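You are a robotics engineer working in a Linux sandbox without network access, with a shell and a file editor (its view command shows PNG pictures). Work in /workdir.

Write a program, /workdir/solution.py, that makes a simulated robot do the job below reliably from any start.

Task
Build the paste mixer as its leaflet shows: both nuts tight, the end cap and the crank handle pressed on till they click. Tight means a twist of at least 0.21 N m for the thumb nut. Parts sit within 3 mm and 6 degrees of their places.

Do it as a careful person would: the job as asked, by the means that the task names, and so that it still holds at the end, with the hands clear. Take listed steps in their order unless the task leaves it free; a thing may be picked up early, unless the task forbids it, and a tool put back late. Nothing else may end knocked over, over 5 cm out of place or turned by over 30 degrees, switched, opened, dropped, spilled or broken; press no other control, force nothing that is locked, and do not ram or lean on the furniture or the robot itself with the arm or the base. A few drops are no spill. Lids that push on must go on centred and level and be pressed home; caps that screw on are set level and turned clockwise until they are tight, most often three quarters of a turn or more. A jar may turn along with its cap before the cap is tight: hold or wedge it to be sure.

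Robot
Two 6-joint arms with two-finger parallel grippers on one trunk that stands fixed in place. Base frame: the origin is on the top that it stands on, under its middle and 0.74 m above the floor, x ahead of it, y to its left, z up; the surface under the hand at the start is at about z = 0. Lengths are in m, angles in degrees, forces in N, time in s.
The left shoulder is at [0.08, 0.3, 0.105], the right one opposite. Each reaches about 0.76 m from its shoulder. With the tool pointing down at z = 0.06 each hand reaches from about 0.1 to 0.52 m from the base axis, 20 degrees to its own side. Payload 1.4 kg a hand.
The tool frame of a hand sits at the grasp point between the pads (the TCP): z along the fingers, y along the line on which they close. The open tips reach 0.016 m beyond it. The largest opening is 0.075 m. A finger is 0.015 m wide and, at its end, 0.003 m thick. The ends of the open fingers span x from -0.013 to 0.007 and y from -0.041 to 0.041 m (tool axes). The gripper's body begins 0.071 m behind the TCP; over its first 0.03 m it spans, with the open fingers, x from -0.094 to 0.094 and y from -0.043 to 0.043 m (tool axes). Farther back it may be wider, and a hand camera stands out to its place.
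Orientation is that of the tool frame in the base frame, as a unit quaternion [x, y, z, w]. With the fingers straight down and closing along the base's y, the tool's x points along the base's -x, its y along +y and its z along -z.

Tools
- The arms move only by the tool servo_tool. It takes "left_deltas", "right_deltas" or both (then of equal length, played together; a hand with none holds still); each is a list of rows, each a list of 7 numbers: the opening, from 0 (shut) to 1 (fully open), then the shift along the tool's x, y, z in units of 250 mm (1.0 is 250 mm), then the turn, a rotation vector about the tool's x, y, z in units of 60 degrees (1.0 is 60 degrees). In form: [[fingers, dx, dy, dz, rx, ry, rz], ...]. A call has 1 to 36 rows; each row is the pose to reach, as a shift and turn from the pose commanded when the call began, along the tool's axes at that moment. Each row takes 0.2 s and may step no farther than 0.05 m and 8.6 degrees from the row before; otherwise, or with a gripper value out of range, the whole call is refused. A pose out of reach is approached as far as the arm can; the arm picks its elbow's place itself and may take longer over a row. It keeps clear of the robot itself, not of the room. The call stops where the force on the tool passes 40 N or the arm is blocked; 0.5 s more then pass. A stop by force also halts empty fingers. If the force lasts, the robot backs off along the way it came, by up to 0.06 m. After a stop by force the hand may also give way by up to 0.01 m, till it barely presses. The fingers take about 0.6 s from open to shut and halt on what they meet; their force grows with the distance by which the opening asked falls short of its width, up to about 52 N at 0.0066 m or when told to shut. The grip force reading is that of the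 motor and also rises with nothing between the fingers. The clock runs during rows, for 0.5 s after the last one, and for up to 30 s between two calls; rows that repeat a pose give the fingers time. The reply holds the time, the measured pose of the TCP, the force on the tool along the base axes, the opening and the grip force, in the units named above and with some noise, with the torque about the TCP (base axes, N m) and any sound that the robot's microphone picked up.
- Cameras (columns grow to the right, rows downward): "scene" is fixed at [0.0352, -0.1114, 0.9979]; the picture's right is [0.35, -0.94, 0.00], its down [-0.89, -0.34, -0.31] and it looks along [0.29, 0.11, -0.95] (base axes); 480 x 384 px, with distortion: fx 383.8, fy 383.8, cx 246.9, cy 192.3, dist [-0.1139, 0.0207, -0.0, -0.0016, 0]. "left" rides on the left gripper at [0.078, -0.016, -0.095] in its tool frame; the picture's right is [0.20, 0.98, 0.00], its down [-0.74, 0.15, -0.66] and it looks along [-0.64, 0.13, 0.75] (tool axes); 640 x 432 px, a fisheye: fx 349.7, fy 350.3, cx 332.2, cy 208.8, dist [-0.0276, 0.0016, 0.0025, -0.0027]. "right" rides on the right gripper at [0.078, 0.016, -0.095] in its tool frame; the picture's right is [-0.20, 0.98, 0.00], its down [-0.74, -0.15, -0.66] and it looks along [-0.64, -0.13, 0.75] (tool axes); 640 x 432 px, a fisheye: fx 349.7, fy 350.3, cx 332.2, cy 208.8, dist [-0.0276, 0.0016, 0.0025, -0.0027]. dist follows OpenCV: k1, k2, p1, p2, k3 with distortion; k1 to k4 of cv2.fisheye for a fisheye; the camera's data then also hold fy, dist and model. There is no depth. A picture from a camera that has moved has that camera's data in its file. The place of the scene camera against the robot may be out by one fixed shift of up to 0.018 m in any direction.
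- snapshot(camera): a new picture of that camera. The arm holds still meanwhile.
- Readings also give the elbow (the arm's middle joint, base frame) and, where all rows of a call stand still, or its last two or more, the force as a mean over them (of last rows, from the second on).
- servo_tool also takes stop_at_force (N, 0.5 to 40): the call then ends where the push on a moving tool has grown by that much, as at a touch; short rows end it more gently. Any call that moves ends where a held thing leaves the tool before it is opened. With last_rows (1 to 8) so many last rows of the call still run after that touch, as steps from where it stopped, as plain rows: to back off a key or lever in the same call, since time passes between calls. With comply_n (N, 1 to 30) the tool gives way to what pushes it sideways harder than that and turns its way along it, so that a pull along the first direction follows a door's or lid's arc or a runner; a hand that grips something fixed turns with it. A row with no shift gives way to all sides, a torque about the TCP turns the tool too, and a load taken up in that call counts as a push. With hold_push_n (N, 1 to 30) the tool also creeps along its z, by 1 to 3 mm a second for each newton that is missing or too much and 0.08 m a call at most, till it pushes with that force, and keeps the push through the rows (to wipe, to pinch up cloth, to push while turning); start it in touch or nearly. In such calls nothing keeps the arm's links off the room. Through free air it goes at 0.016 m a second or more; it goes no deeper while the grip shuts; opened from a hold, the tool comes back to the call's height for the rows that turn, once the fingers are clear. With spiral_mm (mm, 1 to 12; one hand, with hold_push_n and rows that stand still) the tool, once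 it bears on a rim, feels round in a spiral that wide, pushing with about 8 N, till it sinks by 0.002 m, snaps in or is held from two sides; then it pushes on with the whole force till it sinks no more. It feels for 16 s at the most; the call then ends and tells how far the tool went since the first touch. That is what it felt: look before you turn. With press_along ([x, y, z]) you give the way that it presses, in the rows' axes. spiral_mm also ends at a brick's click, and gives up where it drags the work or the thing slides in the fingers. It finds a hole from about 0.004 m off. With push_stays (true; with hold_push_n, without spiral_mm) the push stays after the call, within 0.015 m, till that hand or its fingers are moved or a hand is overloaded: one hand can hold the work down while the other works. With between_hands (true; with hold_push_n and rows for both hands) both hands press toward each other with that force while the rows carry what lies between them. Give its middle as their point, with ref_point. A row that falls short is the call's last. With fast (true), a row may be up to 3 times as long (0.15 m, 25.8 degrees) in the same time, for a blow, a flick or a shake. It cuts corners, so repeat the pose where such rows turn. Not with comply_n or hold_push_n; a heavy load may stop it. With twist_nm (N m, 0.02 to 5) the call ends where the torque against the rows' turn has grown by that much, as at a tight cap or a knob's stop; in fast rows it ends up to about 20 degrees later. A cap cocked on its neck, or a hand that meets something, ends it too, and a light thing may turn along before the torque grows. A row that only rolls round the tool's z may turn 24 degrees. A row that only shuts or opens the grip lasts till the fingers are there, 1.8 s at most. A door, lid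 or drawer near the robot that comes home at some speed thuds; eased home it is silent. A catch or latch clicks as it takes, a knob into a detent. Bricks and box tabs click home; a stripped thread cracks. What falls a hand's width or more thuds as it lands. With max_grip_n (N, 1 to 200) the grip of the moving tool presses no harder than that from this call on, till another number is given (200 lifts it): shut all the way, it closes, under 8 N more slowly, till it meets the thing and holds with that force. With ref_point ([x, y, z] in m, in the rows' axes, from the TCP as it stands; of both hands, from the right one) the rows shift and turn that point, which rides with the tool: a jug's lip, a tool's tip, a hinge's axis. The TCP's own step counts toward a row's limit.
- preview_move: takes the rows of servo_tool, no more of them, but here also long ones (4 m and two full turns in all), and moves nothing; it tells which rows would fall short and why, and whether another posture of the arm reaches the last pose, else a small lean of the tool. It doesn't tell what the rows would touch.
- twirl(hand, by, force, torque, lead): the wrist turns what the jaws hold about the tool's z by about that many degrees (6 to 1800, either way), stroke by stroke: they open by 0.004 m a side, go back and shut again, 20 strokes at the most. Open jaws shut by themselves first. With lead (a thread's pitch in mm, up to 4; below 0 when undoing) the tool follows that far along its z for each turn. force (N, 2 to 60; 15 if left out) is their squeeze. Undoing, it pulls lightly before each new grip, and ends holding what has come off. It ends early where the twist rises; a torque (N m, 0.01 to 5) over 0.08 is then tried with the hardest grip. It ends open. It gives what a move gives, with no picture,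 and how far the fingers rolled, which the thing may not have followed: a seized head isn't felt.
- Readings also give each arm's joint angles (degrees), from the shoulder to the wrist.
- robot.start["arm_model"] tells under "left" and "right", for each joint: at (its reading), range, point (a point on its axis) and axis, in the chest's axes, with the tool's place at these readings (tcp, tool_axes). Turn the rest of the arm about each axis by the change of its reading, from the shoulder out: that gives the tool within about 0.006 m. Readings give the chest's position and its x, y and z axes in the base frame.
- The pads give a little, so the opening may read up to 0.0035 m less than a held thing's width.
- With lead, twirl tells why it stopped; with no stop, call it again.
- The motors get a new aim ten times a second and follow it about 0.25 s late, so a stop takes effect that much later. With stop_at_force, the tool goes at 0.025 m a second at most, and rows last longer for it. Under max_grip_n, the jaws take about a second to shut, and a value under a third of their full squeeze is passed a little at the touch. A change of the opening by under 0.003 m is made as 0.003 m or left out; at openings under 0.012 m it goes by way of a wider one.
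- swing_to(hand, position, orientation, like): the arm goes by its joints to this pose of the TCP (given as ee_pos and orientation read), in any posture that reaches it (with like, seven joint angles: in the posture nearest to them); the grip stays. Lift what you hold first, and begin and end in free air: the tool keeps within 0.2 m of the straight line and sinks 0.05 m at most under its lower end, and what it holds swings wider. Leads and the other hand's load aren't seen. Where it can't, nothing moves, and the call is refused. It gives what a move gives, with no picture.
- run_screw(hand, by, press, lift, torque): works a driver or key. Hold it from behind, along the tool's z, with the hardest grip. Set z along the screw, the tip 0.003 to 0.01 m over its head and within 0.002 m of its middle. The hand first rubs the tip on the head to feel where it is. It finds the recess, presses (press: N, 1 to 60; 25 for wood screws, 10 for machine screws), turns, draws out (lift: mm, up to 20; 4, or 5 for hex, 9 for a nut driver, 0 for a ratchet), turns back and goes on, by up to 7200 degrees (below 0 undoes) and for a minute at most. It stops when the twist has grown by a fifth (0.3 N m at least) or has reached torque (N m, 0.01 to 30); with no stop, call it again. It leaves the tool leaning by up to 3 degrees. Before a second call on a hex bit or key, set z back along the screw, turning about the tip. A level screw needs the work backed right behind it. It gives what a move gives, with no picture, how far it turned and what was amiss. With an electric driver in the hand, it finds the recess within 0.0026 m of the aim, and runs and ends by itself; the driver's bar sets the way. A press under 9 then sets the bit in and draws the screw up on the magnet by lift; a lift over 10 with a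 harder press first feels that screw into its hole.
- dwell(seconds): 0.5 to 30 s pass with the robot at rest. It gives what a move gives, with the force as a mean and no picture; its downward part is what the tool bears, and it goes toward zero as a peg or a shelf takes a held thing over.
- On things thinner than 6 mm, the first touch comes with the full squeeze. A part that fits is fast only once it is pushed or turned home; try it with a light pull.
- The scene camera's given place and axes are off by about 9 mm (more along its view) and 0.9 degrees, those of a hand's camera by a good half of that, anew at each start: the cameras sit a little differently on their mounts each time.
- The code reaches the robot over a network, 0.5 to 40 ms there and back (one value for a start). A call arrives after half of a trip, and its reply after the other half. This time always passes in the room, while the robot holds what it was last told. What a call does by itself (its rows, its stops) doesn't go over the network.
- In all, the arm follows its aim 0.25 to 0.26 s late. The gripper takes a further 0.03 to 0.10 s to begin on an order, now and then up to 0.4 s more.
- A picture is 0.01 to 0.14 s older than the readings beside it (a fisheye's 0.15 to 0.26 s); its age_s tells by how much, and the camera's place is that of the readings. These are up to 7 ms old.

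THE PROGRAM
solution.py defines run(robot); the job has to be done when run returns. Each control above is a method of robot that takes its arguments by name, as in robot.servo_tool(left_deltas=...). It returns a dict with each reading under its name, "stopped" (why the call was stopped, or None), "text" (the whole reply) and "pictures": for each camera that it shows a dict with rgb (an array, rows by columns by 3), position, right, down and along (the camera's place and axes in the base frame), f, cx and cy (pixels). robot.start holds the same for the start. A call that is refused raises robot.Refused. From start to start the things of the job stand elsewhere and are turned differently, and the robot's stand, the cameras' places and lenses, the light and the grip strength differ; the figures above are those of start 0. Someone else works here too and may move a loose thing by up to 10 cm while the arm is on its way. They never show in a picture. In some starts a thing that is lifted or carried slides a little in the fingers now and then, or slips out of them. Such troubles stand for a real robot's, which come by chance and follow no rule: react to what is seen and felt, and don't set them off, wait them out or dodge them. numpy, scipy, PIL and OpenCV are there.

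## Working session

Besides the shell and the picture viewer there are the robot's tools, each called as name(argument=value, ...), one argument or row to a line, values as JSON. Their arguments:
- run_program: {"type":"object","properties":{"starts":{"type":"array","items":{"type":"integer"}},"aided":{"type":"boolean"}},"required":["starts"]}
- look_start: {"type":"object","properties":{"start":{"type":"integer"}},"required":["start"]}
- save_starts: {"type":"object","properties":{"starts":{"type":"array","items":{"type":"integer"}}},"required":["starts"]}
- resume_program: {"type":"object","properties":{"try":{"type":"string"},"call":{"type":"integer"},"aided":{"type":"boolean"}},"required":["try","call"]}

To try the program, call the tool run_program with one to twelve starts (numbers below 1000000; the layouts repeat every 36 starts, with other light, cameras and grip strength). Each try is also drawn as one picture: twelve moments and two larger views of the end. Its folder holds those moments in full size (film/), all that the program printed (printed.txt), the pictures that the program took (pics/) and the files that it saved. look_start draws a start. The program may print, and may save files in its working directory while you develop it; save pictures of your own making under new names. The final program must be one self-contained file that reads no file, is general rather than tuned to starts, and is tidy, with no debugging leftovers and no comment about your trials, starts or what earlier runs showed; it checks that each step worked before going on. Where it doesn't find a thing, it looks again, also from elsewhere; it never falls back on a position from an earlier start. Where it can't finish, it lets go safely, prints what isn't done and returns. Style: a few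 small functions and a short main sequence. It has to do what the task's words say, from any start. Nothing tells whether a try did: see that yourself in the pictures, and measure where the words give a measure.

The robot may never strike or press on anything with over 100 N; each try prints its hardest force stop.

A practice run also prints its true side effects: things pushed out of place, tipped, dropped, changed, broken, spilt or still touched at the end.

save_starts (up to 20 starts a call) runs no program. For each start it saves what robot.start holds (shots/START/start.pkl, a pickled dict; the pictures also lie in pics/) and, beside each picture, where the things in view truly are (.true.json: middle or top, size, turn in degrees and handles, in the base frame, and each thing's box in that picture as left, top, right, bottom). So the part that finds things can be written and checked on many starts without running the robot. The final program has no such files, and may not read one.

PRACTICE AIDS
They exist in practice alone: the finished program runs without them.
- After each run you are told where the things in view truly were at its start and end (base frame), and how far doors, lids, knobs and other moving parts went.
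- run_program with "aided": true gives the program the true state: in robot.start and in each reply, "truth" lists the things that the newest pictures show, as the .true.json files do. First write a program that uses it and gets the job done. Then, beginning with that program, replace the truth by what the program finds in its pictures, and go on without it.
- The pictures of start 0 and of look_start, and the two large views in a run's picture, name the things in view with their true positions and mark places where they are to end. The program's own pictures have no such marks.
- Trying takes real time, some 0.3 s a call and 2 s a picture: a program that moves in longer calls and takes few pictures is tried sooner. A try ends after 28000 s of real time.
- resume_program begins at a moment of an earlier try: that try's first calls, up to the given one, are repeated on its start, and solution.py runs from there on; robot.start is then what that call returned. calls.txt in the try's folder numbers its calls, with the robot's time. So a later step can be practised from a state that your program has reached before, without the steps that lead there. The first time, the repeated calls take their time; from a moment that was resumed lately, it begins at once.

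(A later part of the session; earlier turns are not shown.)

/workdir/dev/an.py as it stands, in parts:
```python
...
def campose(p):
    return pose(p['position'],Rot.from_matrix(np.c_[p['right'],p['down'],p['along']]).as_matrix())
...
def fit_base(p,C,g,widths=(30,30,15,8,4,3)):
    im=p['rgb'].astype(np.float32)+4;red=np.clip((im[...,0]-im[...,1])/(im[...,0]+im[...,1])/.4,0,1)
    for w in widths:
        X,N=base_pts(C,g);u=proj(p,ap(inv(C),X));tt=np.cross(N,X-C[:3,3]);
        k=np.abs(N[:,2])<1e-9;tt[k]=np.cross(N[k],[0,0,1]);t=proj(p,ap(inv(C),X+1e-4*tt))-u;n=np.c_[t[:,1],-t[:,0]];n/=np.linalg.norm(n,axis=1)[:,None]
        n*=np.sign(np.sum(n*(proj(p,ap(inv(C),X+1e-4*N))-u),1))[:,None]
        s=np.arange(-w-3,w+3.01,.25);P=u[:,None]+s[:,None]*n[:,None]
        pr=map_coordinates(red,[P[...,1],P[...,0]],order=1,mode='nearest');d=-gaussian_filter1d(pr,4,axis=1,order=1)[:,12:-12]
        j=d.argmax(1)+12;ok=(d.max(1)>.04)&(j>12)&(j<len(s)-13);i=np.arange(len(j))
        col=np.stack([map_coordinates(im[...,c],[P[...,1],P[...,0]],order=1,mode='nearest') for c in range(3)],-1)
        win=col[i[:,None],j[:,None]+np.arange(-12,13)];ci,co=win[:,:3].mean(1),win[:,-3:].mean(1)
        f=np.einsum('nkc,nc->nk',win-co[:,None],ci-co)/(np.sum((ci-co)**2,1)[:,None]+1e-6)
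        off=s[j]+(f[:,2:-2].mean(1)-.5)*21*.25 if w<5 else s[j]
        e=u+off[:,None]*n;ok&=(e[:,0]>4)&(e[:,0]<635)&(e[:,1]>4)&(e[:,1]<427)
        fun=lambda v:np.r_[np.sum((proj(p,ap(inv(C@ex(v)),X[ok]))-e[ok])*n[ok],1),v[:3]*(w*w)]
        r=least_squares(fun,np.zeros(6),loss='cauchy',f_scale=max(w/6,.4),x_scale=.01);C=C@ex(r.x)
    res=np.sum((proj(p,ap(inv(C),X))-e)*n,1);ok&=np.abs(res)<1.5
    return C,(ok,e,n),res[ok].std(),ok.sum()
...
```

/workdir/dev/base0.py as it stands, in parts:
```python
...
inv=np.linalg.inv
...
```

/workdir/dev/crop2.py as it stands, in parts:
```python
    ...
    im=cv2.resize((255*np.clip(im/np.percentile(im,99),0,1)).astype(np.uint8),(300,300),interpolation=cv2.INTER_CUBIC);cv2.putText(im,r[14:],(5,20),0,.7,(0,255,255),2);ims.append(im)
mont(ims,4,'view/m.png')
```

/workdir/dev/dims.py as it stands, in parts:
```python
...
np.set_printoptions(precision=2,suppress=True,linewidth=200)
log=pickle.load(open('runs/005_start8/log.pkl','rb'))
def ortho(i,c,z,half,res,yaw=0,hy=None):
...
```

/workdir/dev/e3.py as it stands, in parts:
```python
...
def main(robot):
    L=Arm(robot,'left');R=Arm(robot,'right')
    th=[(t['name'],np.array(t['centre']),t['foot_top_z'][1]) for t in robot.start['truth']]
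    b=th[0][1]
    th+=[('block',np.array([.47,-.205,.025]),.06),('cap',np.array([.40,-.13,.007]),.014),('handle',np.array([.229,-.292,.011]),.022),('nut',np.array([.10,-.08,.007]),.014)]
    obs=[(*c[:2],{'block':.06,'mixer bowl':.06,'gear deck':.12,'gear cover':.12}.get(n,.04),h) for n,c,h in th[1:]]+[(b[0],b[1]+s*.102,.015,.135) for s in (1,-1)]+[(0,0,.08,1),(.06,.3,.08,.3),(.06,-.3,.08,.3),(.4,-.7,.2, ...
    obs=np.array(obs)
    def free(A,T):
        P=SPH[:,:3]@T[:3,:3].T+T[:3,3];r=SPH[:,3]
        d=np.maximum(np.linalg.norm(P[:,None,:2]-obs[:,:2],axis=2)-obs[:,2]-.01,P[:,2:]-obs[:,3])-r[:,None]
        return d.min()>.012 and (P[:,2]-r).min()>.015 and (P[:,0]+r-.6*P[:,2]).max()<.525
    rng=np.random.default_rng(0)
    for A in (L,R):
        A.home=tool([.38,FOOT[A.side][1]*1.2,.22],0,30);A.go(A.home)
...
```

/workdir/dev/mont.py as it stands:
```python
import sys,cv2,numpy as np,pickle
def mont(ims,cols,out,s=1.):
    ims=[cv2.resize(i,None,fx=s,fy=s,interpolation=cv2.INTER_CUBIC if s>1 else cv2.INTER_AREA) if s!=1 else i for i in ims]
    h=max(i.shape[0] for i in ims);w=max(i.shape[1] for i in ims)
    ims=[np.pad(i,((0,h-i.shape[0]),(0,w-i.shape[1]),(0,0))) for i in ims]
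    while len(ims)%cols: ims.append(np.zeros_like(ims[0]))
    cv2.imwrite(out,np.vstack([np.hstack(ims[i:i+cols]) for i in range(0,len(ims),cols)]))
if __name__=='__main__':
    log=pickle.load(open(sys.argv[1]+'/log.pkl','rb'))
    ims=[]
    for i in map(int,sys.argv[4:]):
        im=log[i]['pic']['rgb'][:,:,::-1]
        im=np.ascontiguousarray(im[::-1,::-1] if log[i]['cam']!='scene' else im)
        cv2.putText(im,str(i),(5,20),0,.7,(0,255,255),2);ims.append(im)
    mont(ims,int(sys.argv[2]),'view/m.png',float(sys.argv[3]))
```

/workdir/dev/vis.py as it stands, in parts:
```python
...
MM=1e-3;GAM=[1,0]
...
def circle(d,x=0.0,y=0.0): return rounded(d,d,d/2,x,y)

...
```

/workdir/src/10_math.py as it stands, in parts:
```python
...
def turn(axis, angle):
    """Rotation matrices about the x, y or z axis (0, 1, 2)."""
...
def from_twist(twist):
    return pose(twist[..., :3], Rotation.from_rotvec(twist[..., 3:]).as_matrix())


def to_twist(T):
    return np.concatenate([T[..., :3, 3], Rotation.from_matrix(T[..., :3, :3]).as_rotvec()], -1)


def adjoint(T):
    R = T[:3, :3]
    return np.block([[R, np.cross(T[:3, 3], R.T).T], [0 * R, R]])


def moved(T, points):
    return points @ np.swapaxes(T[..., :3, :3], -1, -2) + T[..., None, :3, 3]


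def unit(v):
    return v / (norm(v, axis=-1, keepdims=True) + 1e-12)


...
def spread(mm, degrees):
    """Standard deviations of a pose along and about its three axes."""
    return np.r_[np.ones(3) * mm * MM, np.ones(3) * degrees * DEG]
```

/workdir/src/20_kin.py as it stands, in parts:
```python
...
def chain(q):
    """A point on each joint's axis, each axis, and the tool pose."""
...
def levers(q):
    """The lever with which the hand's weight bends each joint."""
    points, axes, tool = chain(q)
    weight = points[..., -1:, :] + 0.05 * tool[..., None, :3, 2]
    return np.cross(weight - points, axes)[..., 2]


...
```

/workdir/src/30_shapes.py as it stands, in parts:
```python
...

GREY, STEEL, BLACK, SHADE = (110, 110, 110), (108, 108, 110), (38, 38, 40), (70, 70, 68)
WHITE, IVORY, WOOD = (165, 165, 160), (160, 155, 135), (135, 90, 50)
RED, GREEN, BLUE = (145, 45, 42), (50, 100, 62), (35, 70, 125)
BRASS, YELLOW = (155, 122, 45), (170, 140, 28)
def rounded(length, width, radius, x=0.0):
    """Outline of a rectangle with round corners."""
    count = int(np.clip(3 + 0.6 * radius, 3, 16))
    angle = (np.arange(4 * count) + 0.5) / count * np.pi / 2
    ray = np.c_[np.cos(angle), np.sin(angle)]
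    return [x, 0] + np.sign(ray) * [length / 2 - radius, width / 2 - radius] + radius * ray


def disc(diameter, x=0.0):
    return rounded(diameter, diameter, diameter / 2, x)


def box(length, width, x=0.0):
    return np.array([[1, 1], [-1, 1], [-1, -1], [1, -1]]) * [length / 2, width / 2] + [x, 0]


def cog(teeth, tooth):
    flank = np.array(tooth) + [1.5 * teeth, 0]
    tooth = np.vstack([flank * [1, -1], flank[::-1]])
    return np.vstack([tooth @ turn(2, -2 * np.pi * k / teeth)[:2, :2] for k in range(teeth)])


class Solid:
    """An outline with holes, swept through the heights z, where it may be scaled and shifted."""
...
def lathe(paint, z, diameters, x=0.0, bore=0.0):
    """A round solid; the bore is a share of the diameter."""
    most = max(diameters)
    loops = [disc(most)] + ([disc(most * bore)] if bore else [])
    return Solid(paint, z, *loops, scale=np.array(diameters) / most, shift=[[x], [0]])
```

```bash
cd /workdir && cat > src/40_belief.py <<'E'
# ---------------------------------------------------------------- what is believed about the scene

class Frame:
    """A pose on a parent frame, whose error is a part of the filter's state."""

    def __init__(self, parent, local, sigma):
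        self.world, self.parent, self.local = parent.world, parent, local
        self.index = self.world.enrol(self, sigma)

    @property
    def pose(self):
        return self.parent.pose @ self.local

    def motion(self):
        """How the filter's state moves this frame, as a twist in the base frame."""
        J = self.parent.motion()
        J[:, self.index] += adjoint(self.pose)
        return J

    def correct(self, error):
        self.local = self.local @ from_twist(error)

    def against(self, other):
        """How the filter's state moves this frame against another, in its own axes."""
        return adjoint(inv(self.pose)) @ (self.motion() - other.motion())

    def doubt(self, other):
        H = self.against(other)
        return H @ self.world.P @ H.T

    def attach(self, parent):
        H, P = self.against(parent), self.world.P
        self.parent, self.local = parent, inv(parent.pose) @ self.pose
        P[self.index] = H @ P
        P[:, self.index] = P @ H.T

    def loosen(self, sigma, axes=None, keep=1.0):
        """Adds doubt, given along and about the axes of a pose (its own by default)."""
        P, A = self.world.P, np.eye(6) if axes is None else adjoint(inv(self.pose) @ axes)
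        P[self.index] *= keep
        P[:, self.index] *= keep
        P[self.index, self.index] += A * sigma**2 @ A.T

    def put(self, parent, T, sigma, axes=None):
        self.parent, self.local = parent, inv(parent.pose) @ T
        self.loosen(sigma, axes, keep=0.0)

    def tie(self, other, T, sigma):
        """Takes in that this frame is at the pose T, which moves with the other frame."""
        self.world.update(self.against(other), np.diag(sigma**-2), to_twist(inv(self.pose) @ T) / sigma**2)


class Joints(Frame):
    """The arm's chain: each joint has an unknown offset and sags by an unknown amount."""

    def __init__(self, parent):
        super().__init__(parent, np.eye(4), np.r_[6 * [2.5 * DEG], 6 * [0.03]])
        self.errors, self.reading = np.zeros((2, 6)), np.zeros(6)

    def bend(self, q):
        return self.errors[0] + self.errors[1] * levers(q)

    def correct(self, error):
        self.errors += error.reshape(2, 6)
        points, axes, self.local = chain(self.reading + self.bend(self.reading))
        twists = np.c_[np.cross(points, axes), axes].T
        self.twists = np.c_[twists, twists * levers(self.reading)]

    def motion(self):
        J = self.parent.motion()
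        J[:, self.index] += adjoint(self.parent.pose) @ self.twists
        return J


class Body(Frame):
    """A frame with a shape."""

    def __init__(self, parent, name, solids, known=False):
        super().__init__(parent, np.eye(4), np.zeros(6))
        self.name, self.solids, self.known, self.fitted = name, solids, known, False
        low, high = np.min([s.low for s in solids], 0), np.max([s.high for s in solids], 0)
        self.middle, self.size = (low + high) / 2, high - low
        self.world.bodies.append(self)

    @property
    def centre(self):
        return moved(self.pose, self.middle)[0]


class World:
    """The base frame, and the Kalman filter over the errors of all frames in it."""

    pose = np.eye(4)

    def __init__(self):
        self.world, self.P, self.frames, self.bodies, self.arms = self, np.zeros((0, 0)), [], [], []

    def enrol(self, frame, sigma):
        index = slice(len(self.P), len(self.P) + len(sigma))
        self.P = np.pad(self.P, (0, len(sigma)))
        self.P[index, index] = np.diag(sigma**2)
        self.frames.append(frame)
        return index

    def motion(self):
        return np.zeros((6, len(self.P)))

    def update(self, H, information, pull):
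        PH = self.P @ H.T
        gain = PH @ inv(np.eye(len(H)) + information @ H @ PH)
        self.P -= gain @ information @ PH.T
        self.P = (self.P + self.P.T) / 2
        for frame in self.frames:
            frame.correct(gain[frame.index] @ pull)

    def all(self, name):
        return [body for body in self.bodies if body.name == name]
E
cat > src/50_vision.py <<'E'
# ---------------------------------------------------------------- seeing

OPPONENT = np.float32([[0.15, 0.15, 0.15], [1, -1, 0], [0.45, 0.45, -0.9]])


def tone(rgb):
    """Brightness, redness and yellowness on a log scale, where light and colour cast only add a constant."""
    return np.log(np.float32(rgb) + 12) @ OPPONENT.T


def sample(image, pixels):
    return cv2.remap(image, np.float32(pixels), None, cv2.INTER_LINEAR, borderMode=cv2.BORDER_REPLICATE)


def likeness(seen, expected):
    """1 where a step in tone is the expected one, 0 where there is none, below 0 where it is the reverse."""
    dot = lambda a, b: np.einsum("...c,...c->...", a, b)
    return 2 * dot(seen, expected) / (dot(seen, seen) + dot(expected, expected))


class View:
    """A picture of a hand camera, with the arm's readings at that time."""

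    def __init__(self, arm, picture):
        self.arm, self.reading, self.width = arm, arm.reading, arm.width
        self.focal, self.axis = np.array([picture["f"], picture["fy"]]), np.array([picture["cx"], picture["cy"]])
        self.lens = np.r_[picture["dist"][::-1], 1]
        rgb = np.float32(picture["rgb"])
        self.rgb = rgb * np.float32(GREY / (np.percentile(rgb[::8, ::8], 65, axis=(0, 1)) + 1))
        self.tone = tone(cv2.GaussianBlur(self.rgb, (0, 0), 0.8))

    def recall(self):
        self.arm.assume(self.reading, self.width)
        return self.arm.camera.pose

    def project(self, points):
        out = np.hypot(points[..., 0], points[..., 1]) + 1e-12
        angle = np.arctan2(out, points[..., 2])
        bent = angle * np.polyval(self.lens, np.minimum(angle, 1.3) ** 2)
        return points[..., :2] * (bent / out)[..., None] * self.focal + self.axis

    def shows(self, pixels, border=5):
        inside = (pixels > border) & (pixels < np.array(self.rgb.shape[1::-1]) - border)
        return inside.all(-1) & (norm((pixels - self.axis) / self.focal, axis=-1) < 0.98)


class Outline:
    """The edges of a body that a view ought to show, each with the step in tone across it."""

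    def __init__(self, view, body):
        camera, T = view.recall(), body.pose
        self.view, self.body, self.base = view, body, inv(camera) @ T
        pieces = [solid.outline(inv(self.base)[:3, 3]) for solid in body.solids]
        points, tangents, normals = (np.vstack(a) for a in zip(*pieces))
        paints = np.repeat([solid.paint for solid in body.solids], [len(p[0]) for p in pieces], 0)
        pixels, ahead, beside = (view.project(moved(self.base, points + d)) for d in (0, tangents, 0.1 * MM * normals))
        clear, behind = backdrop(body.world, camera[:3, 3], moved(T, points + 0.6 * MM * normals))
        steps = tone(paints) - tone(behind)
        keep = clear & view.shows(pixels) & (norm(steps, axis=1) > 0.1)
        across = unit((ahead - pixels)[:, ::-1] * [1, -1])
        across *= np.sign(np.sum(across * (beside - pixels), 1, keepdims=True))
        self.points, self.across, self.steps = points[keep], across[keep], steps[keep]
        self.lengths = np.minimum(norm(ahead - pixels, axis=1), 6)[keep]
        self.length = self.lengths.sum()

    def placed(self, twist):
        """The points' pixels once the body has moved by a twist, and how they follow a further one."""
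        twists = twist + np.vstack([np.zeros(6), 1e-5 * np.eye(6)])
        pixels = self.view.project(moved(self.base @ from_twist(twists), self.points))
        return pixels[0], (pixels[1:] - pixels[0]) / 1e-5

    def search(self, doubt):
        """The best of many poses within the doubt, found by narrowing in on the good ones."""
        values, vectors = np.linalg.eigh(doubt)
        root = (vectors * np.sqrt(np.abs(values))).T
        some = np.searchsorted(np.cumsum(self.lengths), (np.arange(90) + 0.5) / 90 * self.length)
        best, scatter = np.zeros(6), 2.25 * np.eye(6)
        for _ in range(8):
            pixels, J = self.placed(best @ root)
            pixels, J, across = pixels[some], np.tensordot(root, J[:, some], 1), self.across[some]
            slide = np.einsum("knc,nc->nk", J, across)
            reach = np.sqrt(np.mean(np.sum(slide @ scatter * slide, 1)))
            if reach < 1.2:
                break
            tries = RANDOM.multivariate_normal(np.zeros(6), scatter, 300)
            at, apart = pixels + np.tensordot(tries, J, 1), np.clip(reach / 3, 1.5, 12) * across
            seen = sample(self.view.tone, at - apart) - sample(self.view.tone, at + apart)
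            scores = likeness(seen, self.steps[some]).mean(1) - 0.004 * np.sum((best + tries) ** 2, 1)
            good = tries[np.argsort(-scores)[:24]]
            best, scatter = best + good[:8].mean(0), np.cov(good.T) + 0.02 * scatter
        return best @ root

    def edges(self, pixels, reach):
        """How far out from each pixel its edge lies, and whether there is one."""
        offsets = np.arange(-reach - 3, reach + 3.1, 0.5)
        colours = sample(self.view.rgb, pixels[:, None] + offsets[:, None] * self.across[:, None])
        tones = tone(gaussian_filter1d(colours, 1.2, axis=1))
        steps = tones[:, 3:-9] - tones[:, 9:-3]
        strength = np.einsum("nkc,nc->nk", steps, unit(self.steps))
        rows, peak = np.arange(len(pixels)), (strength * (1 - 0.3 * (offsets[6:-6] / reach) ** 2)).argmax(1)
        window = colours[rows[:, None], peak[:, None] + np.arange(13)] @ OPPONENT.T
        profile = np.einsum("nkc,nc->nk", window, window[:, -4:].mean(1) - window[:, :4].mean(1))
        slope = np.maximum(gaussian_filter1d(profile, 1, axis=1, order=1), 0) ** 2 + 1e-9
        out = offsets[peak] + slope @ np.arange(13) / slope.sum(1) / 2
        return out, (likeness(steps[rows, peak], self.steps) > 0.3) & (np.abs(out) < reach)

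    def fit(self, doubt):
        """Lays the outline on the picture's edges and returns the share of it that found one."""
        if self.length < 25:
            return 0.0
        self.twist = self.search(doubt)
        for reach in (4, 3, 2.5):
            pixels, J = self.placed(self.twist)
            out, found = self.edges(pixels, reach)
            A = np.einsum("knc,nc->nk", J, self.across)
            wanted = out + A @ self.twist
            for _ in range(3):
                weights = found * self.lengths / (1 + (out / (reach / 4)) ** 2) ** 2 * 60 / (self.length + 150)
                swell = weights / (weights.sum() + 0.35**-2)
                B = (A - swell @ A).T * weights
                self.information, self.pull = B @ A, B @ wanted
                self.twist = np.linalg.solve(np.eye(6) + doubt @ self.information, doubt @ self.pull)
                out = wanted - A @ self.twist
                self.swell = swell @ out
                out -= swell @ out
        self.good, self.out = found & (np.abs(out) < 1.0), out
        return self.lengths @ self.good / self.length


def backdrop(world, eye, points):
    """Whether the eye sees each point, and the paint of what lies behind it."""
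    depth, paint = np.full(len(points), np.inf), np.tile(GREY, (len(points), 1))
    rays = unit(points - eye)
    for body in world.bodies:
        if body.known:
            to_body = inv(body.pose)
            origin = moved(to_body, eye)[0]
            toward = (body.middle - origin) @ to_body[:3, :3]
            near = np.flatnonzero(toward @ toward - np.maximum(rays @ toward, 0) ** 2 < body.size @ body.size / 4)
            for solid in body.solids if len(near) else []:
                hit = solid.hit(origin, moved(to_body, points[near]))
                first = hit < depth[near]
                depth[near[first]], paint[near[first]] = hit[first], solid.paint
    return (1 - depth) * norm(points - eye, axis=1) < 4 * MM, paint


def match(view, body, least=0.5):
    """Corrects the belief by how the view shows the body. Returns the outline's matched share and its length."""
    outline = Outline(view, body)
    share = outline.fit(body.doubt(view.arm.camera))
    if share > least:
        body.world.update(body.against(view.arm.camera), outline.information, outline.pull)
    return share, outline.length
E
cat > dev/fitdims.py <<'E'
import sys,pickle,glob,time;sys.path.insert(0,'dev')
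from an import campose,mont
from scipy.spatial import cKDTree
for f in sorted(glob.glob('src/[0-5]0*.py')):exec(open(f).read())
np.set_printoptions(precision=2,suppress=True,linewidth=200)
log=pickle.load(open('runs/005_start8/log.pkl','rb'))
def crank_loop(a,b,w,r1,r2):
    A=rounded(2*b,w,r2);B=rounded(2*a,w,r1);n=len(A)//4;m=len(B)//4
    return np.vstack([A[:n],B[m:3*m],A[3*n:]])
M={'gear deck':(lambda a,b,c,d,e,f,g,h,i,j:[Solid(RED,[0,6],rounded(234,54,a),disc(b,i),disc(c,-i),disc(d,e),disc(d,-f)),Solid(STEEL,[6,j],disc(g,h))],[8,11,11,24,18,18,8,60,102,25.5]),
'gear cover':(lambda a,b,c,d,e,i:[Solid(WHITE,[0,5],rounded(234,44,a),disc(b,i),disc(c,-i),disc(d,e))],[10,11,11,19,60,102]),
'long sleeve':(lambda a:[Solid(BLACK,[0,56],disc(a))],[20]),
'short sleeve':(lambda a,b:[Solid(BLUE,[0,30],disc(a)),Solid((10,20,40),[29.95,30.05],disc(b))],[20,11]),
'thumb nut':(lambda a,b:[Solid(BRASS,[0,14],disc(a)),Solid((50,40,15),[13.95,14.05],disc(b))],[29.5,8]),
'small gear':(lambda a,b,c,d,e,f,g:[Solid(IVORY,[0,a],cog(12,[(b,c),(0,d),(2.5,e)])),Solid(IVORY,[a,19],disc(f)),Solid(SHADE,[18.95,19.05],box(g,g))],[10,-3.5,2,1.6,.7,21,10.8]),
'drive gear':(lambda a,b,c,d,e,f,g,h,i,j:[Solid(GREEN,[0,a],cog(16,[(b,c),(0,d),(2.5,e)])),Solid(GREEN,[a,g],disc(f)),Solid(STEEL,[g,i],box(h,h)),Solid(STEEL,[i,69],disc(j))],[10,-3.5,2,1.6,.7,17,49,10,59,7]),
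'crank arm':(lambda a,b,c,d,e,f,g,h:[Solid(BLACK,[0,a],crank_loop(33,33,h,b,c),box(d,d,-e)),Solid(STEEL,[a,30],disc(f,g))],[10,5,10,10.8,22,8,22,22]),
'beater':(lambda a,b,c,d,e:[Solid(BLACK,[a,b],disc(c)),Solid(BLACK,[b,64],disc(30)),Solid(SHADE,[64,e],box(d,d))],[48,56,22,10,80]),
'handle':(lambda a,b,c,d,e,f:[lathe(WOOD,[0,a,b,30],[c,e,f,d])],[8,26,15,15,21,22]),
'cap':(lambda a,b,c:[lathe(YELLOW,[0,a,14],[c,c,b])],[12,15,18])}
class A:
    def assume(s,*a):pass
def setup(l,name,sol,T):
    w=World();a=A();a.reading=a.width=0;a.camera=Frame(w,campose(l['pic']),spread(4,1));v=View(a,l['pic']);b=Body(w,name,sol,True);b.put(w,T,spread(6,3));return v,b
def draw(o,tw,size=380):
    px,_=o.placed(tw);c=(px.min(0)+px.max(0))/2;h=int(np.ptp(px,axis=0).max()*.6)+5;s=size/2/h
    im=cv2.getRectSubPix(np.uint8(255*np.clip(o.view.rgb/190,0,1)**.7),(2*h,2*h),tuple(map(float,c)))[:,:,::-1];im=cv2.resize(im,(size,size),interpolation=cv2.INTER_CUBIC)
    for u,g in zip(px,o.good):cv2.circle(im,tuple((((u-c)*s+size/2-.5)*16).astype(int)),14,(0,255,0) if g else (255,0,255),-1,cv2.LINE_AA,4)
    return np.ascontiguousarray(im[::-1,::-1])
ims=[]
for name,(f,g0) in M.items():
    g=np.array(g0,float);VB=[]
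    for l in log:
        if l['tag'][0]!=name:continue
        c=l['tag'][1];t=[t for k in log for t in k['truth'] if t['name']==name and norm(np.array(t['centre'])-c)<.01]
        sol=f(*g);cands=[]
        if name=='beater':Rs=[turn(2,y*DEG)@turn(1,83*DEG)@turn(2,np.pi/4) for y in range(0,360,15)]
        elif name=='handle':Rs=[turn(2,y*DEG)@turn(1,90*DEG) for y in range(0,360,15)]
        else:Rs=[turn(2,(t[0]['yaw'] if t else 0)*DEG)]*4
        for R in Rs:
            hz={'beater':.04,'handle':.015,'cap':.007}.get(name) or t[0]['size'][2]/2
            v,b=setup(l,name,sol,pose(c-R@[0,0,hz],R))
            for k in range(3):s,n=match(v,b,0.01);b.loosen(spread(1.5,3))
            cands.append((s,v,b))
        VB.append(max(cands,key=lambda c:c[0])[1:])
    for it in range(7):
        H=np.eye(len(g))/1.5**2;r=H@(g0-g);O=[]
        for v,b in VB:
            b.solids=f(*g);b.loosen(spread(.3,1));match(v,b,.01);o=Outline(v,b);sh=o.fit(np.diag(spread(.3,1)**2));px,J=o.placed(o.twist);O.append((o,sh))
            D=[]
            for e in np.eye(len(g)):
                eye=inv(o.base)[:3,3];P=[s.outline(eye) for s in f(*(g+.1*e))];X=np.vstack([p[0] for p in P]);q=v.project(moved(o.base@from_twist(o.twist),X));d=np.sum((q[cKDTree(X).query(o.points)[1]]-px)*o.across,1)/.1;D.append(np.where(abs(d)<6,d,0))
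            D=np.array(D).T;B=np.c_[np.einsum('knc,nc->nk',J,o.across),np.ones(len(px))];out,found=o.edges(px,3);W=found/(1+(out/(1.5 if it<3 else .7))**2)**2*2
            Z=np.c_[D,B];HH=Z.T*W@Z;rr=Z.T*W@out;n=len(g);HH[n:,n:]+=np.diag(np.r_[spread(3,3),.2]**-2.)
            K=HH[:n,n:]@inv(HH[n:,n:]);H+=HH[:n,:n]-K@HH[n:,:n];r+=rr[:n]-K@rr[n:];o.k=(inv(HH[n:,n:])@rr[n:],K)
        dg=np.linalg.solve(H,r);g+=dg
        for (v,b),(o,_) in zip(VB,O):b.correct(o.twist+(o.k[0]-o.k[1].T@dg)[:6])
    print(name,g,'+-',np.sqrt(np.diag(inv(H))),[(round(s,2),round(o.swell,2)) for o,s in O])
    ims+=[draw(o,o.twist,300) for o,s in O]
mont(ims,5,'view/m.png')
E
export OMP_NUM_THREADS=1; time python3 dev/fitdims.py 2>&1 | sed 's/np.float64//g'
```

```text
gear deck [ 10.57  11.    11.48  24.21  18.38  18.55   8.    61.64 104.79  25.6 ] +- [0.57 1.5  0.49 0.23 0.32 0.32 0.17 0.34 0.39 0.73] [((0.85), (-0.14)), ((0.88), (-0.01))]
gear cover [ 10.82  11.     9.61  19.59  60.33 102.89] +- [0.47 1.5  0.91 0.33 0.65 0.6 ] [((0.98), (0.08)), ((0.92), (-0.05))]
long sleeve [19.88] +- [0.17] [((0.95), (-0.06)), ((0.94), (-0.04)), ((1.0), (-0.03)), ((0.94), (0.15))]
short sleeve [19.45 10.86] +- [0.14 0.2 ] [((0.92), (-0.03)), ((0.9), (0.08)), ((0.91), (0.01)), ((0.95), (0.03))]
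thumb nut [32.63  7.43] +- [0.43 0.35] [((0.81), (-0.03)), ((0.64), (-0.01))]
small gear [ 9.86 -3.4   2.07  1.67  0.71 20.14  8.89] +- [0.2  0.16 0.18 0.11 0.11 0.25 0.15] [((0.73), (0.01)), ((0.58), (0.02)), ((0.78), (-0.02)), ((0.04), (-0.0))]
drive gear [ 9.6  -2.97  1.9   1.77  0.58 17.89 48.59 10.33 58.73  7.  ] +- [0.41 0.15 0.26 0.15 0.12 0.17 0.32 0.18 1.43 1.5 ] [((0.93), (-0.04)), ((0.94), (-0.01))]
crank arm [ 9.84  5.52  9.38 10.38 20.91  7.8  22.67 21.96] +- [0.38 0.41 0.52 0.44 0.28 0.32 0.35 0.3 ] [((0.91), (0.01)), ((0.93), (-0.0))]
beater [50.08 55.9  22.34  9.09 80.91] +- [0.19 0.22 0.26 0.27 0.3 ] [((0.78), (0.07)), ((0.76), (0.04)), ((0.64), (0.01))]
handle [ 8.35 27.04 14.08 14.76 21.28 21.81] +- [0.53 0.38 0.5  0.82 0.32 0.3 ] [((0.97), (-0.0))]
cap [12.6  14.79 17.68] +- [0.4  0.97 0.28] [((0.94), (0.0)), ((1.0), (0.0))]
real	0m10.275s
user	0m9.861s
sys	0m0.374s
```

View /workdir/view/m.png

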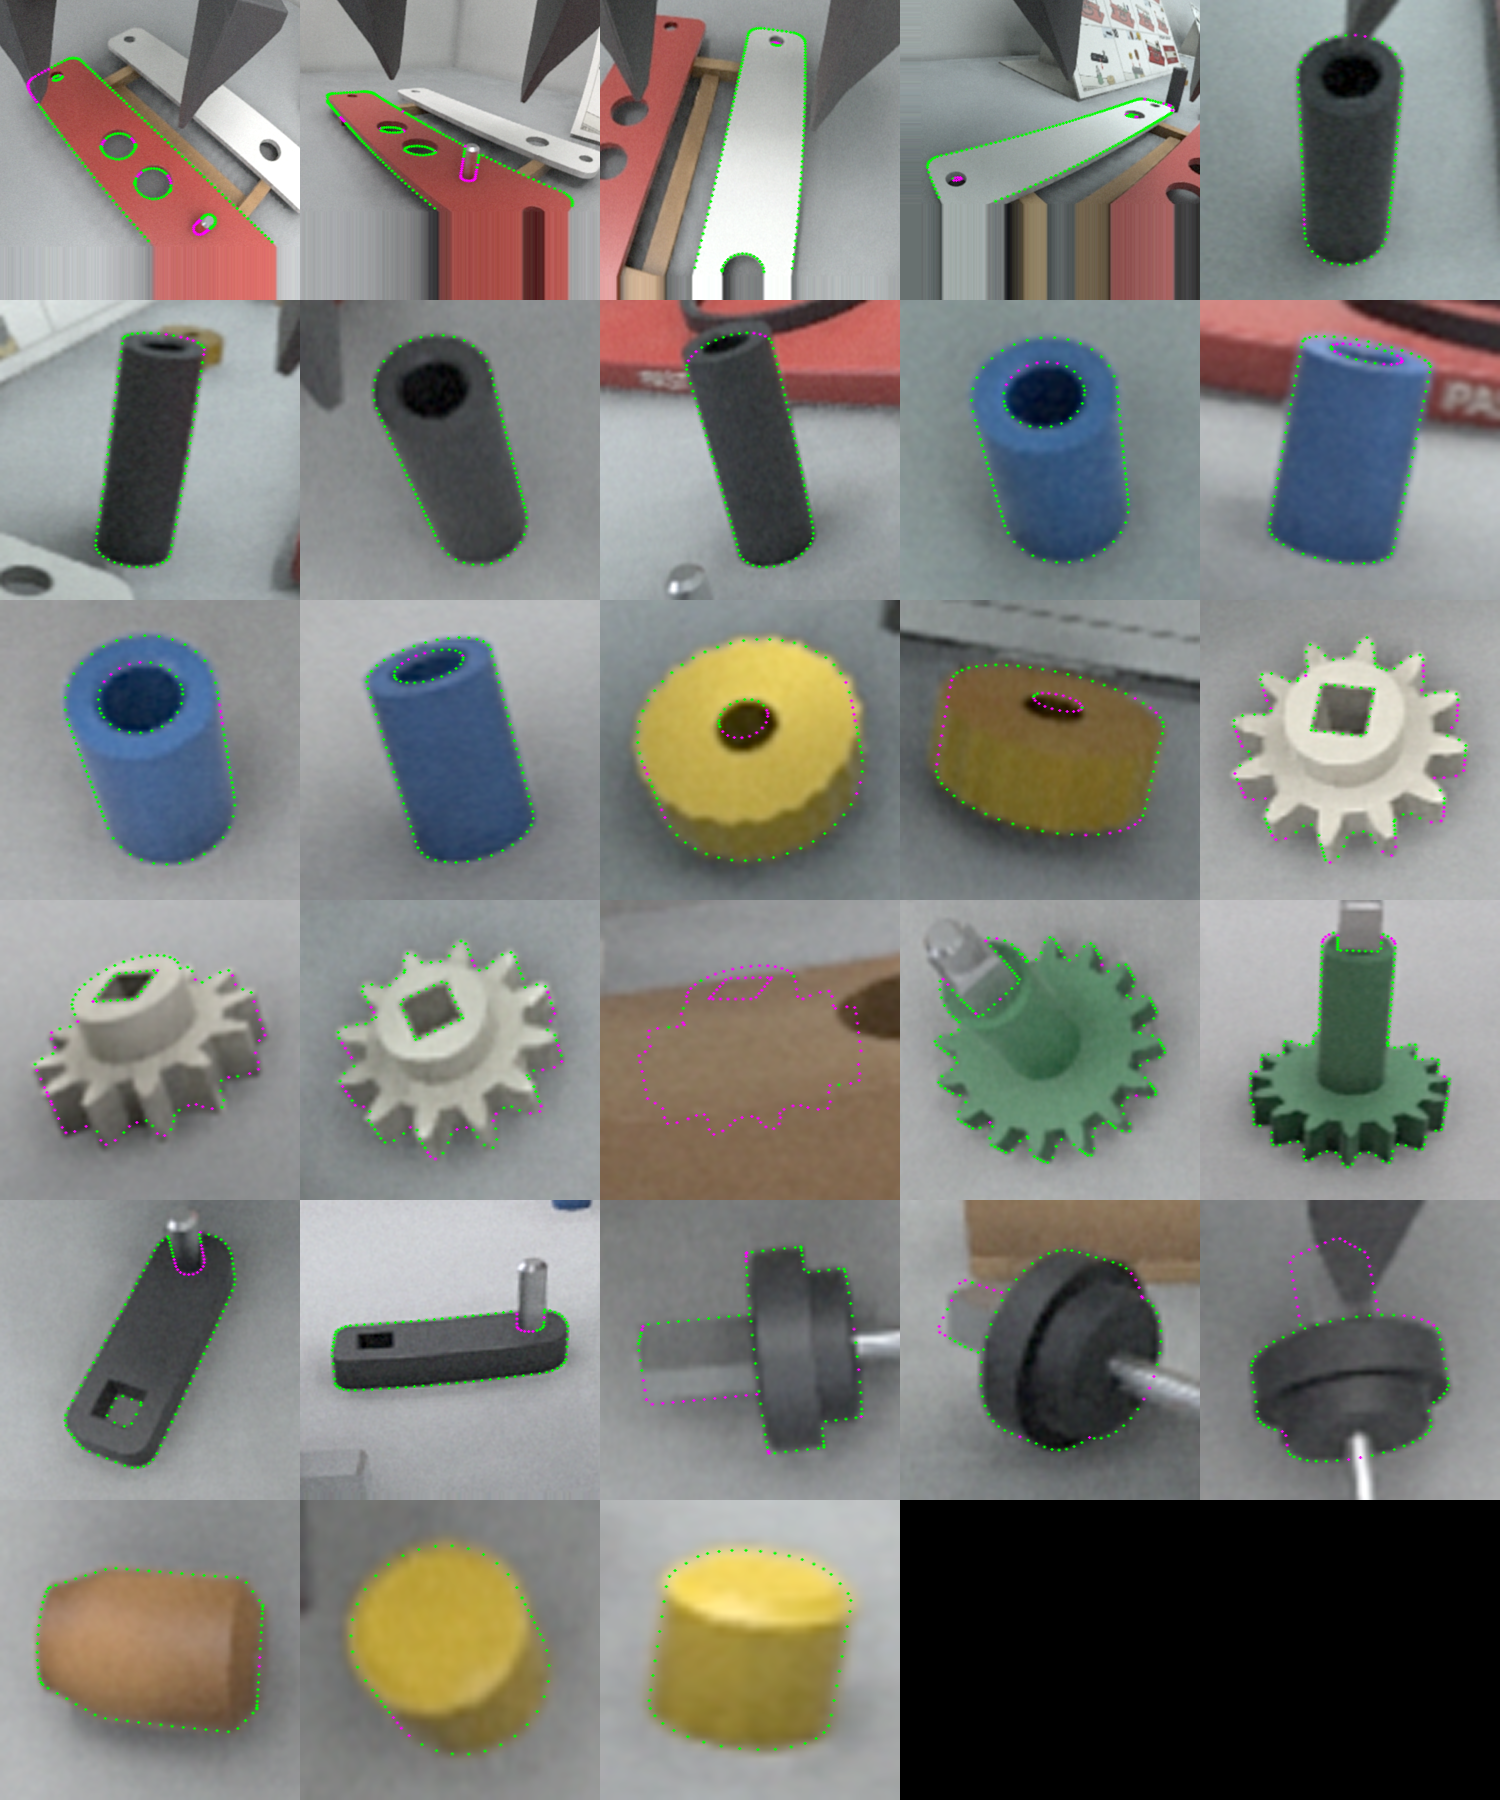

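```bash
cd /workdir && python3 - <<'E'
import re
s=open('src/30_shapes.py').read()
s=s.replace('''GREY, STEEL, BLACK, SHADE = (110, 110, 110), (108, 108, 110), (38, 38, 40), (70, 70, 68)
''','''GREY, BLACK, SHADE, GLOSS = (110, 110, 110), (38, 38, 40), (70, 70, 66), None
''')
open('src/30_shapes.py','w').write(s)
s=open('src/50_vision.py').read()
s=s.replace('''        pieces = [solid.outline(inv(self.base)[:3, 3]) for solid in body.solids]
''','''        solids = [solid for solid in body.solids if solid.paint]
        pieces = [solid.outline(inv(self.base)[:3, 3]) for solid in solids]
''').replace("[solid.paint for solid in body.solids], [len","[solid.paint for solid in solids], [len")
s=s.replace('''    depth, paint = np.full(len(points), np.inf), np.tile(GREY, (len(points), 1))
''','''    (front, depth), paint = np.full((2, len(points)), np.inf), np.tile(GREY, (len(points), 1))
''').replace('''                first = hit < depth[near]
                depth[near[first]], paint[near[first]] = hit[first], solid.paint
    return (1 - depth)''','''                front[near], first = np.minimum(front[near], hit), hit < depth[near]
                if solid.paint:
                    depth[near[first]], paint[near[first]] = hit[first], solid.paint
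    return (1 - front)''')
open('src/50_vision.py','w').write(s)
s=open('dev/fitdims.py').read()
s=s.replace("log=pickle.load","STEEL=GREY\nlog=pickle.load",1)
s=s.replace("class A:","""M={'thumb nut':(lambda a,b,c:[Solid(BRASS,[c,14],disc(29.5)),Solid((50,40,15),[13.95,14.05],disc(b))],[29.5,8,1]),
'small gear':(lambda a,b,c,d,e,f,g:[Solid(GREY,[0,a-.1],cog(12,[(b,c),(0,d),(2.5,e)])),Solid(IVORY,[a-.1,a],cog(12,[(b,c),(0,d),(2.5,e)])),Solid(GREY,[a,18.9],disc(f)),Solid(IVORY,[18.9,19],disc(f),box(g,g))],[10,-3.5,2,1.6,.7,20,9]),
'gear cover':(lambda a,b,c,d,e,i:[Solid(WHITE,[4.9,5],rounded(234,44,a),disc(b,i),disc(c,-i),disc(d,e))],[10,11,11,19,60,102])}
class A:""")
open('dev/fitdims2.py','w').write(s)
E
export OMP_NUM_THREADS=1; python3 dev/fitdims2.py 2>&1 | sed 's/np.float64//g'
python3 - <<'E'
import pickle,numpy as np
for s in range(0,24,4):
    o=pickle.load(open(f'/workdir/shots/{s}/start.pkl','rb'));print(o['chest position'],o['arm_model']['left'].keys() if s==0 else '',[o['arm_model'][k]['joints'][0]['point'] for k in('left','right')] if 'joints' in o['arm_model']['left'] else '')
print(o['arm_model']['left'])
E
```

```text
thumb nut [29.5   7.99  3.88] +- [1.5  0.18 0.18] [((0.94), (0.07)), ((0.99), (-0.06))]
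small gear [ 9.87 -3.34  2.2   1.74  0.71 20.13  8.78] +- [0.1  0.08 0.09 0.09 0.11 0.13 0.18] [((0.86), (-0.06)), ((0.93), (-0.0)), ((0.87), (-0.01)), ((0.06), (-0.01))]
gear cover [ 10.63  10.93  11.55  19.07  60.78 103.9 ] +- [0.39 0.44 0.15 0.26 0.34 0.15] [((1.0), (0.06)), ((1.0), (0.02))]
[0.0, 0.0001, 0.1048] dict_keys(['at', 'range', 'point', 'axis', 'slides', 'tcp', 'tool_axes']) 
[0.0001, 0.0001, 0.1051]  
[0.0, 0.0001, 0.1049]  
[-0.0001, -0.0001, 0.1051]  
[-0.0001, -0.0001, 0.1051]  
[0.0001, 0.0002, 0.105]  
{'at': [0.36, 25.91, 0.0, 73.2, 82.08, 89.83, 0.35], 'range': [[-148.0, 173.0], [-88.0, 118.0], [0.0, 0.0], [2.0, 175.0], [-88.0, 88.0], [2.0, 178.0], [-118.0, 118.0]], 'point': [[0.06, 0.3, -0.0409], [0.08, 0.2998, 0.0], [0.08, 0.2998, 0.0], [0.1954, 0.2991, 0.2375], [0.4468, 0.2975, 0.2579], [0.4847, 0.2973, 0.1831], [0.4445, 0.2975, 0.1486]], 'axis': [[0.0, 0.0, -1.0], [0.0063, 1.0, 0.0], [0.0, 0.0, 0.0], [0.0063, 1.0, 0.0], [0.0063, 1.0, 0.0], [0.9998, -0.0063, -0.0209], [0.0209, 0.0029, 0.9998]], 'slides': [False, False, False, False, False, False, False], 'tcp': [0.3978, 0.2971, 0.0186], 'tool_axes': [[-0.9998, 0.0003, 0.0209], [0.0002, 1.0, -0.0029], [-0.0209, -0.0029, -0.9998]]}
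```

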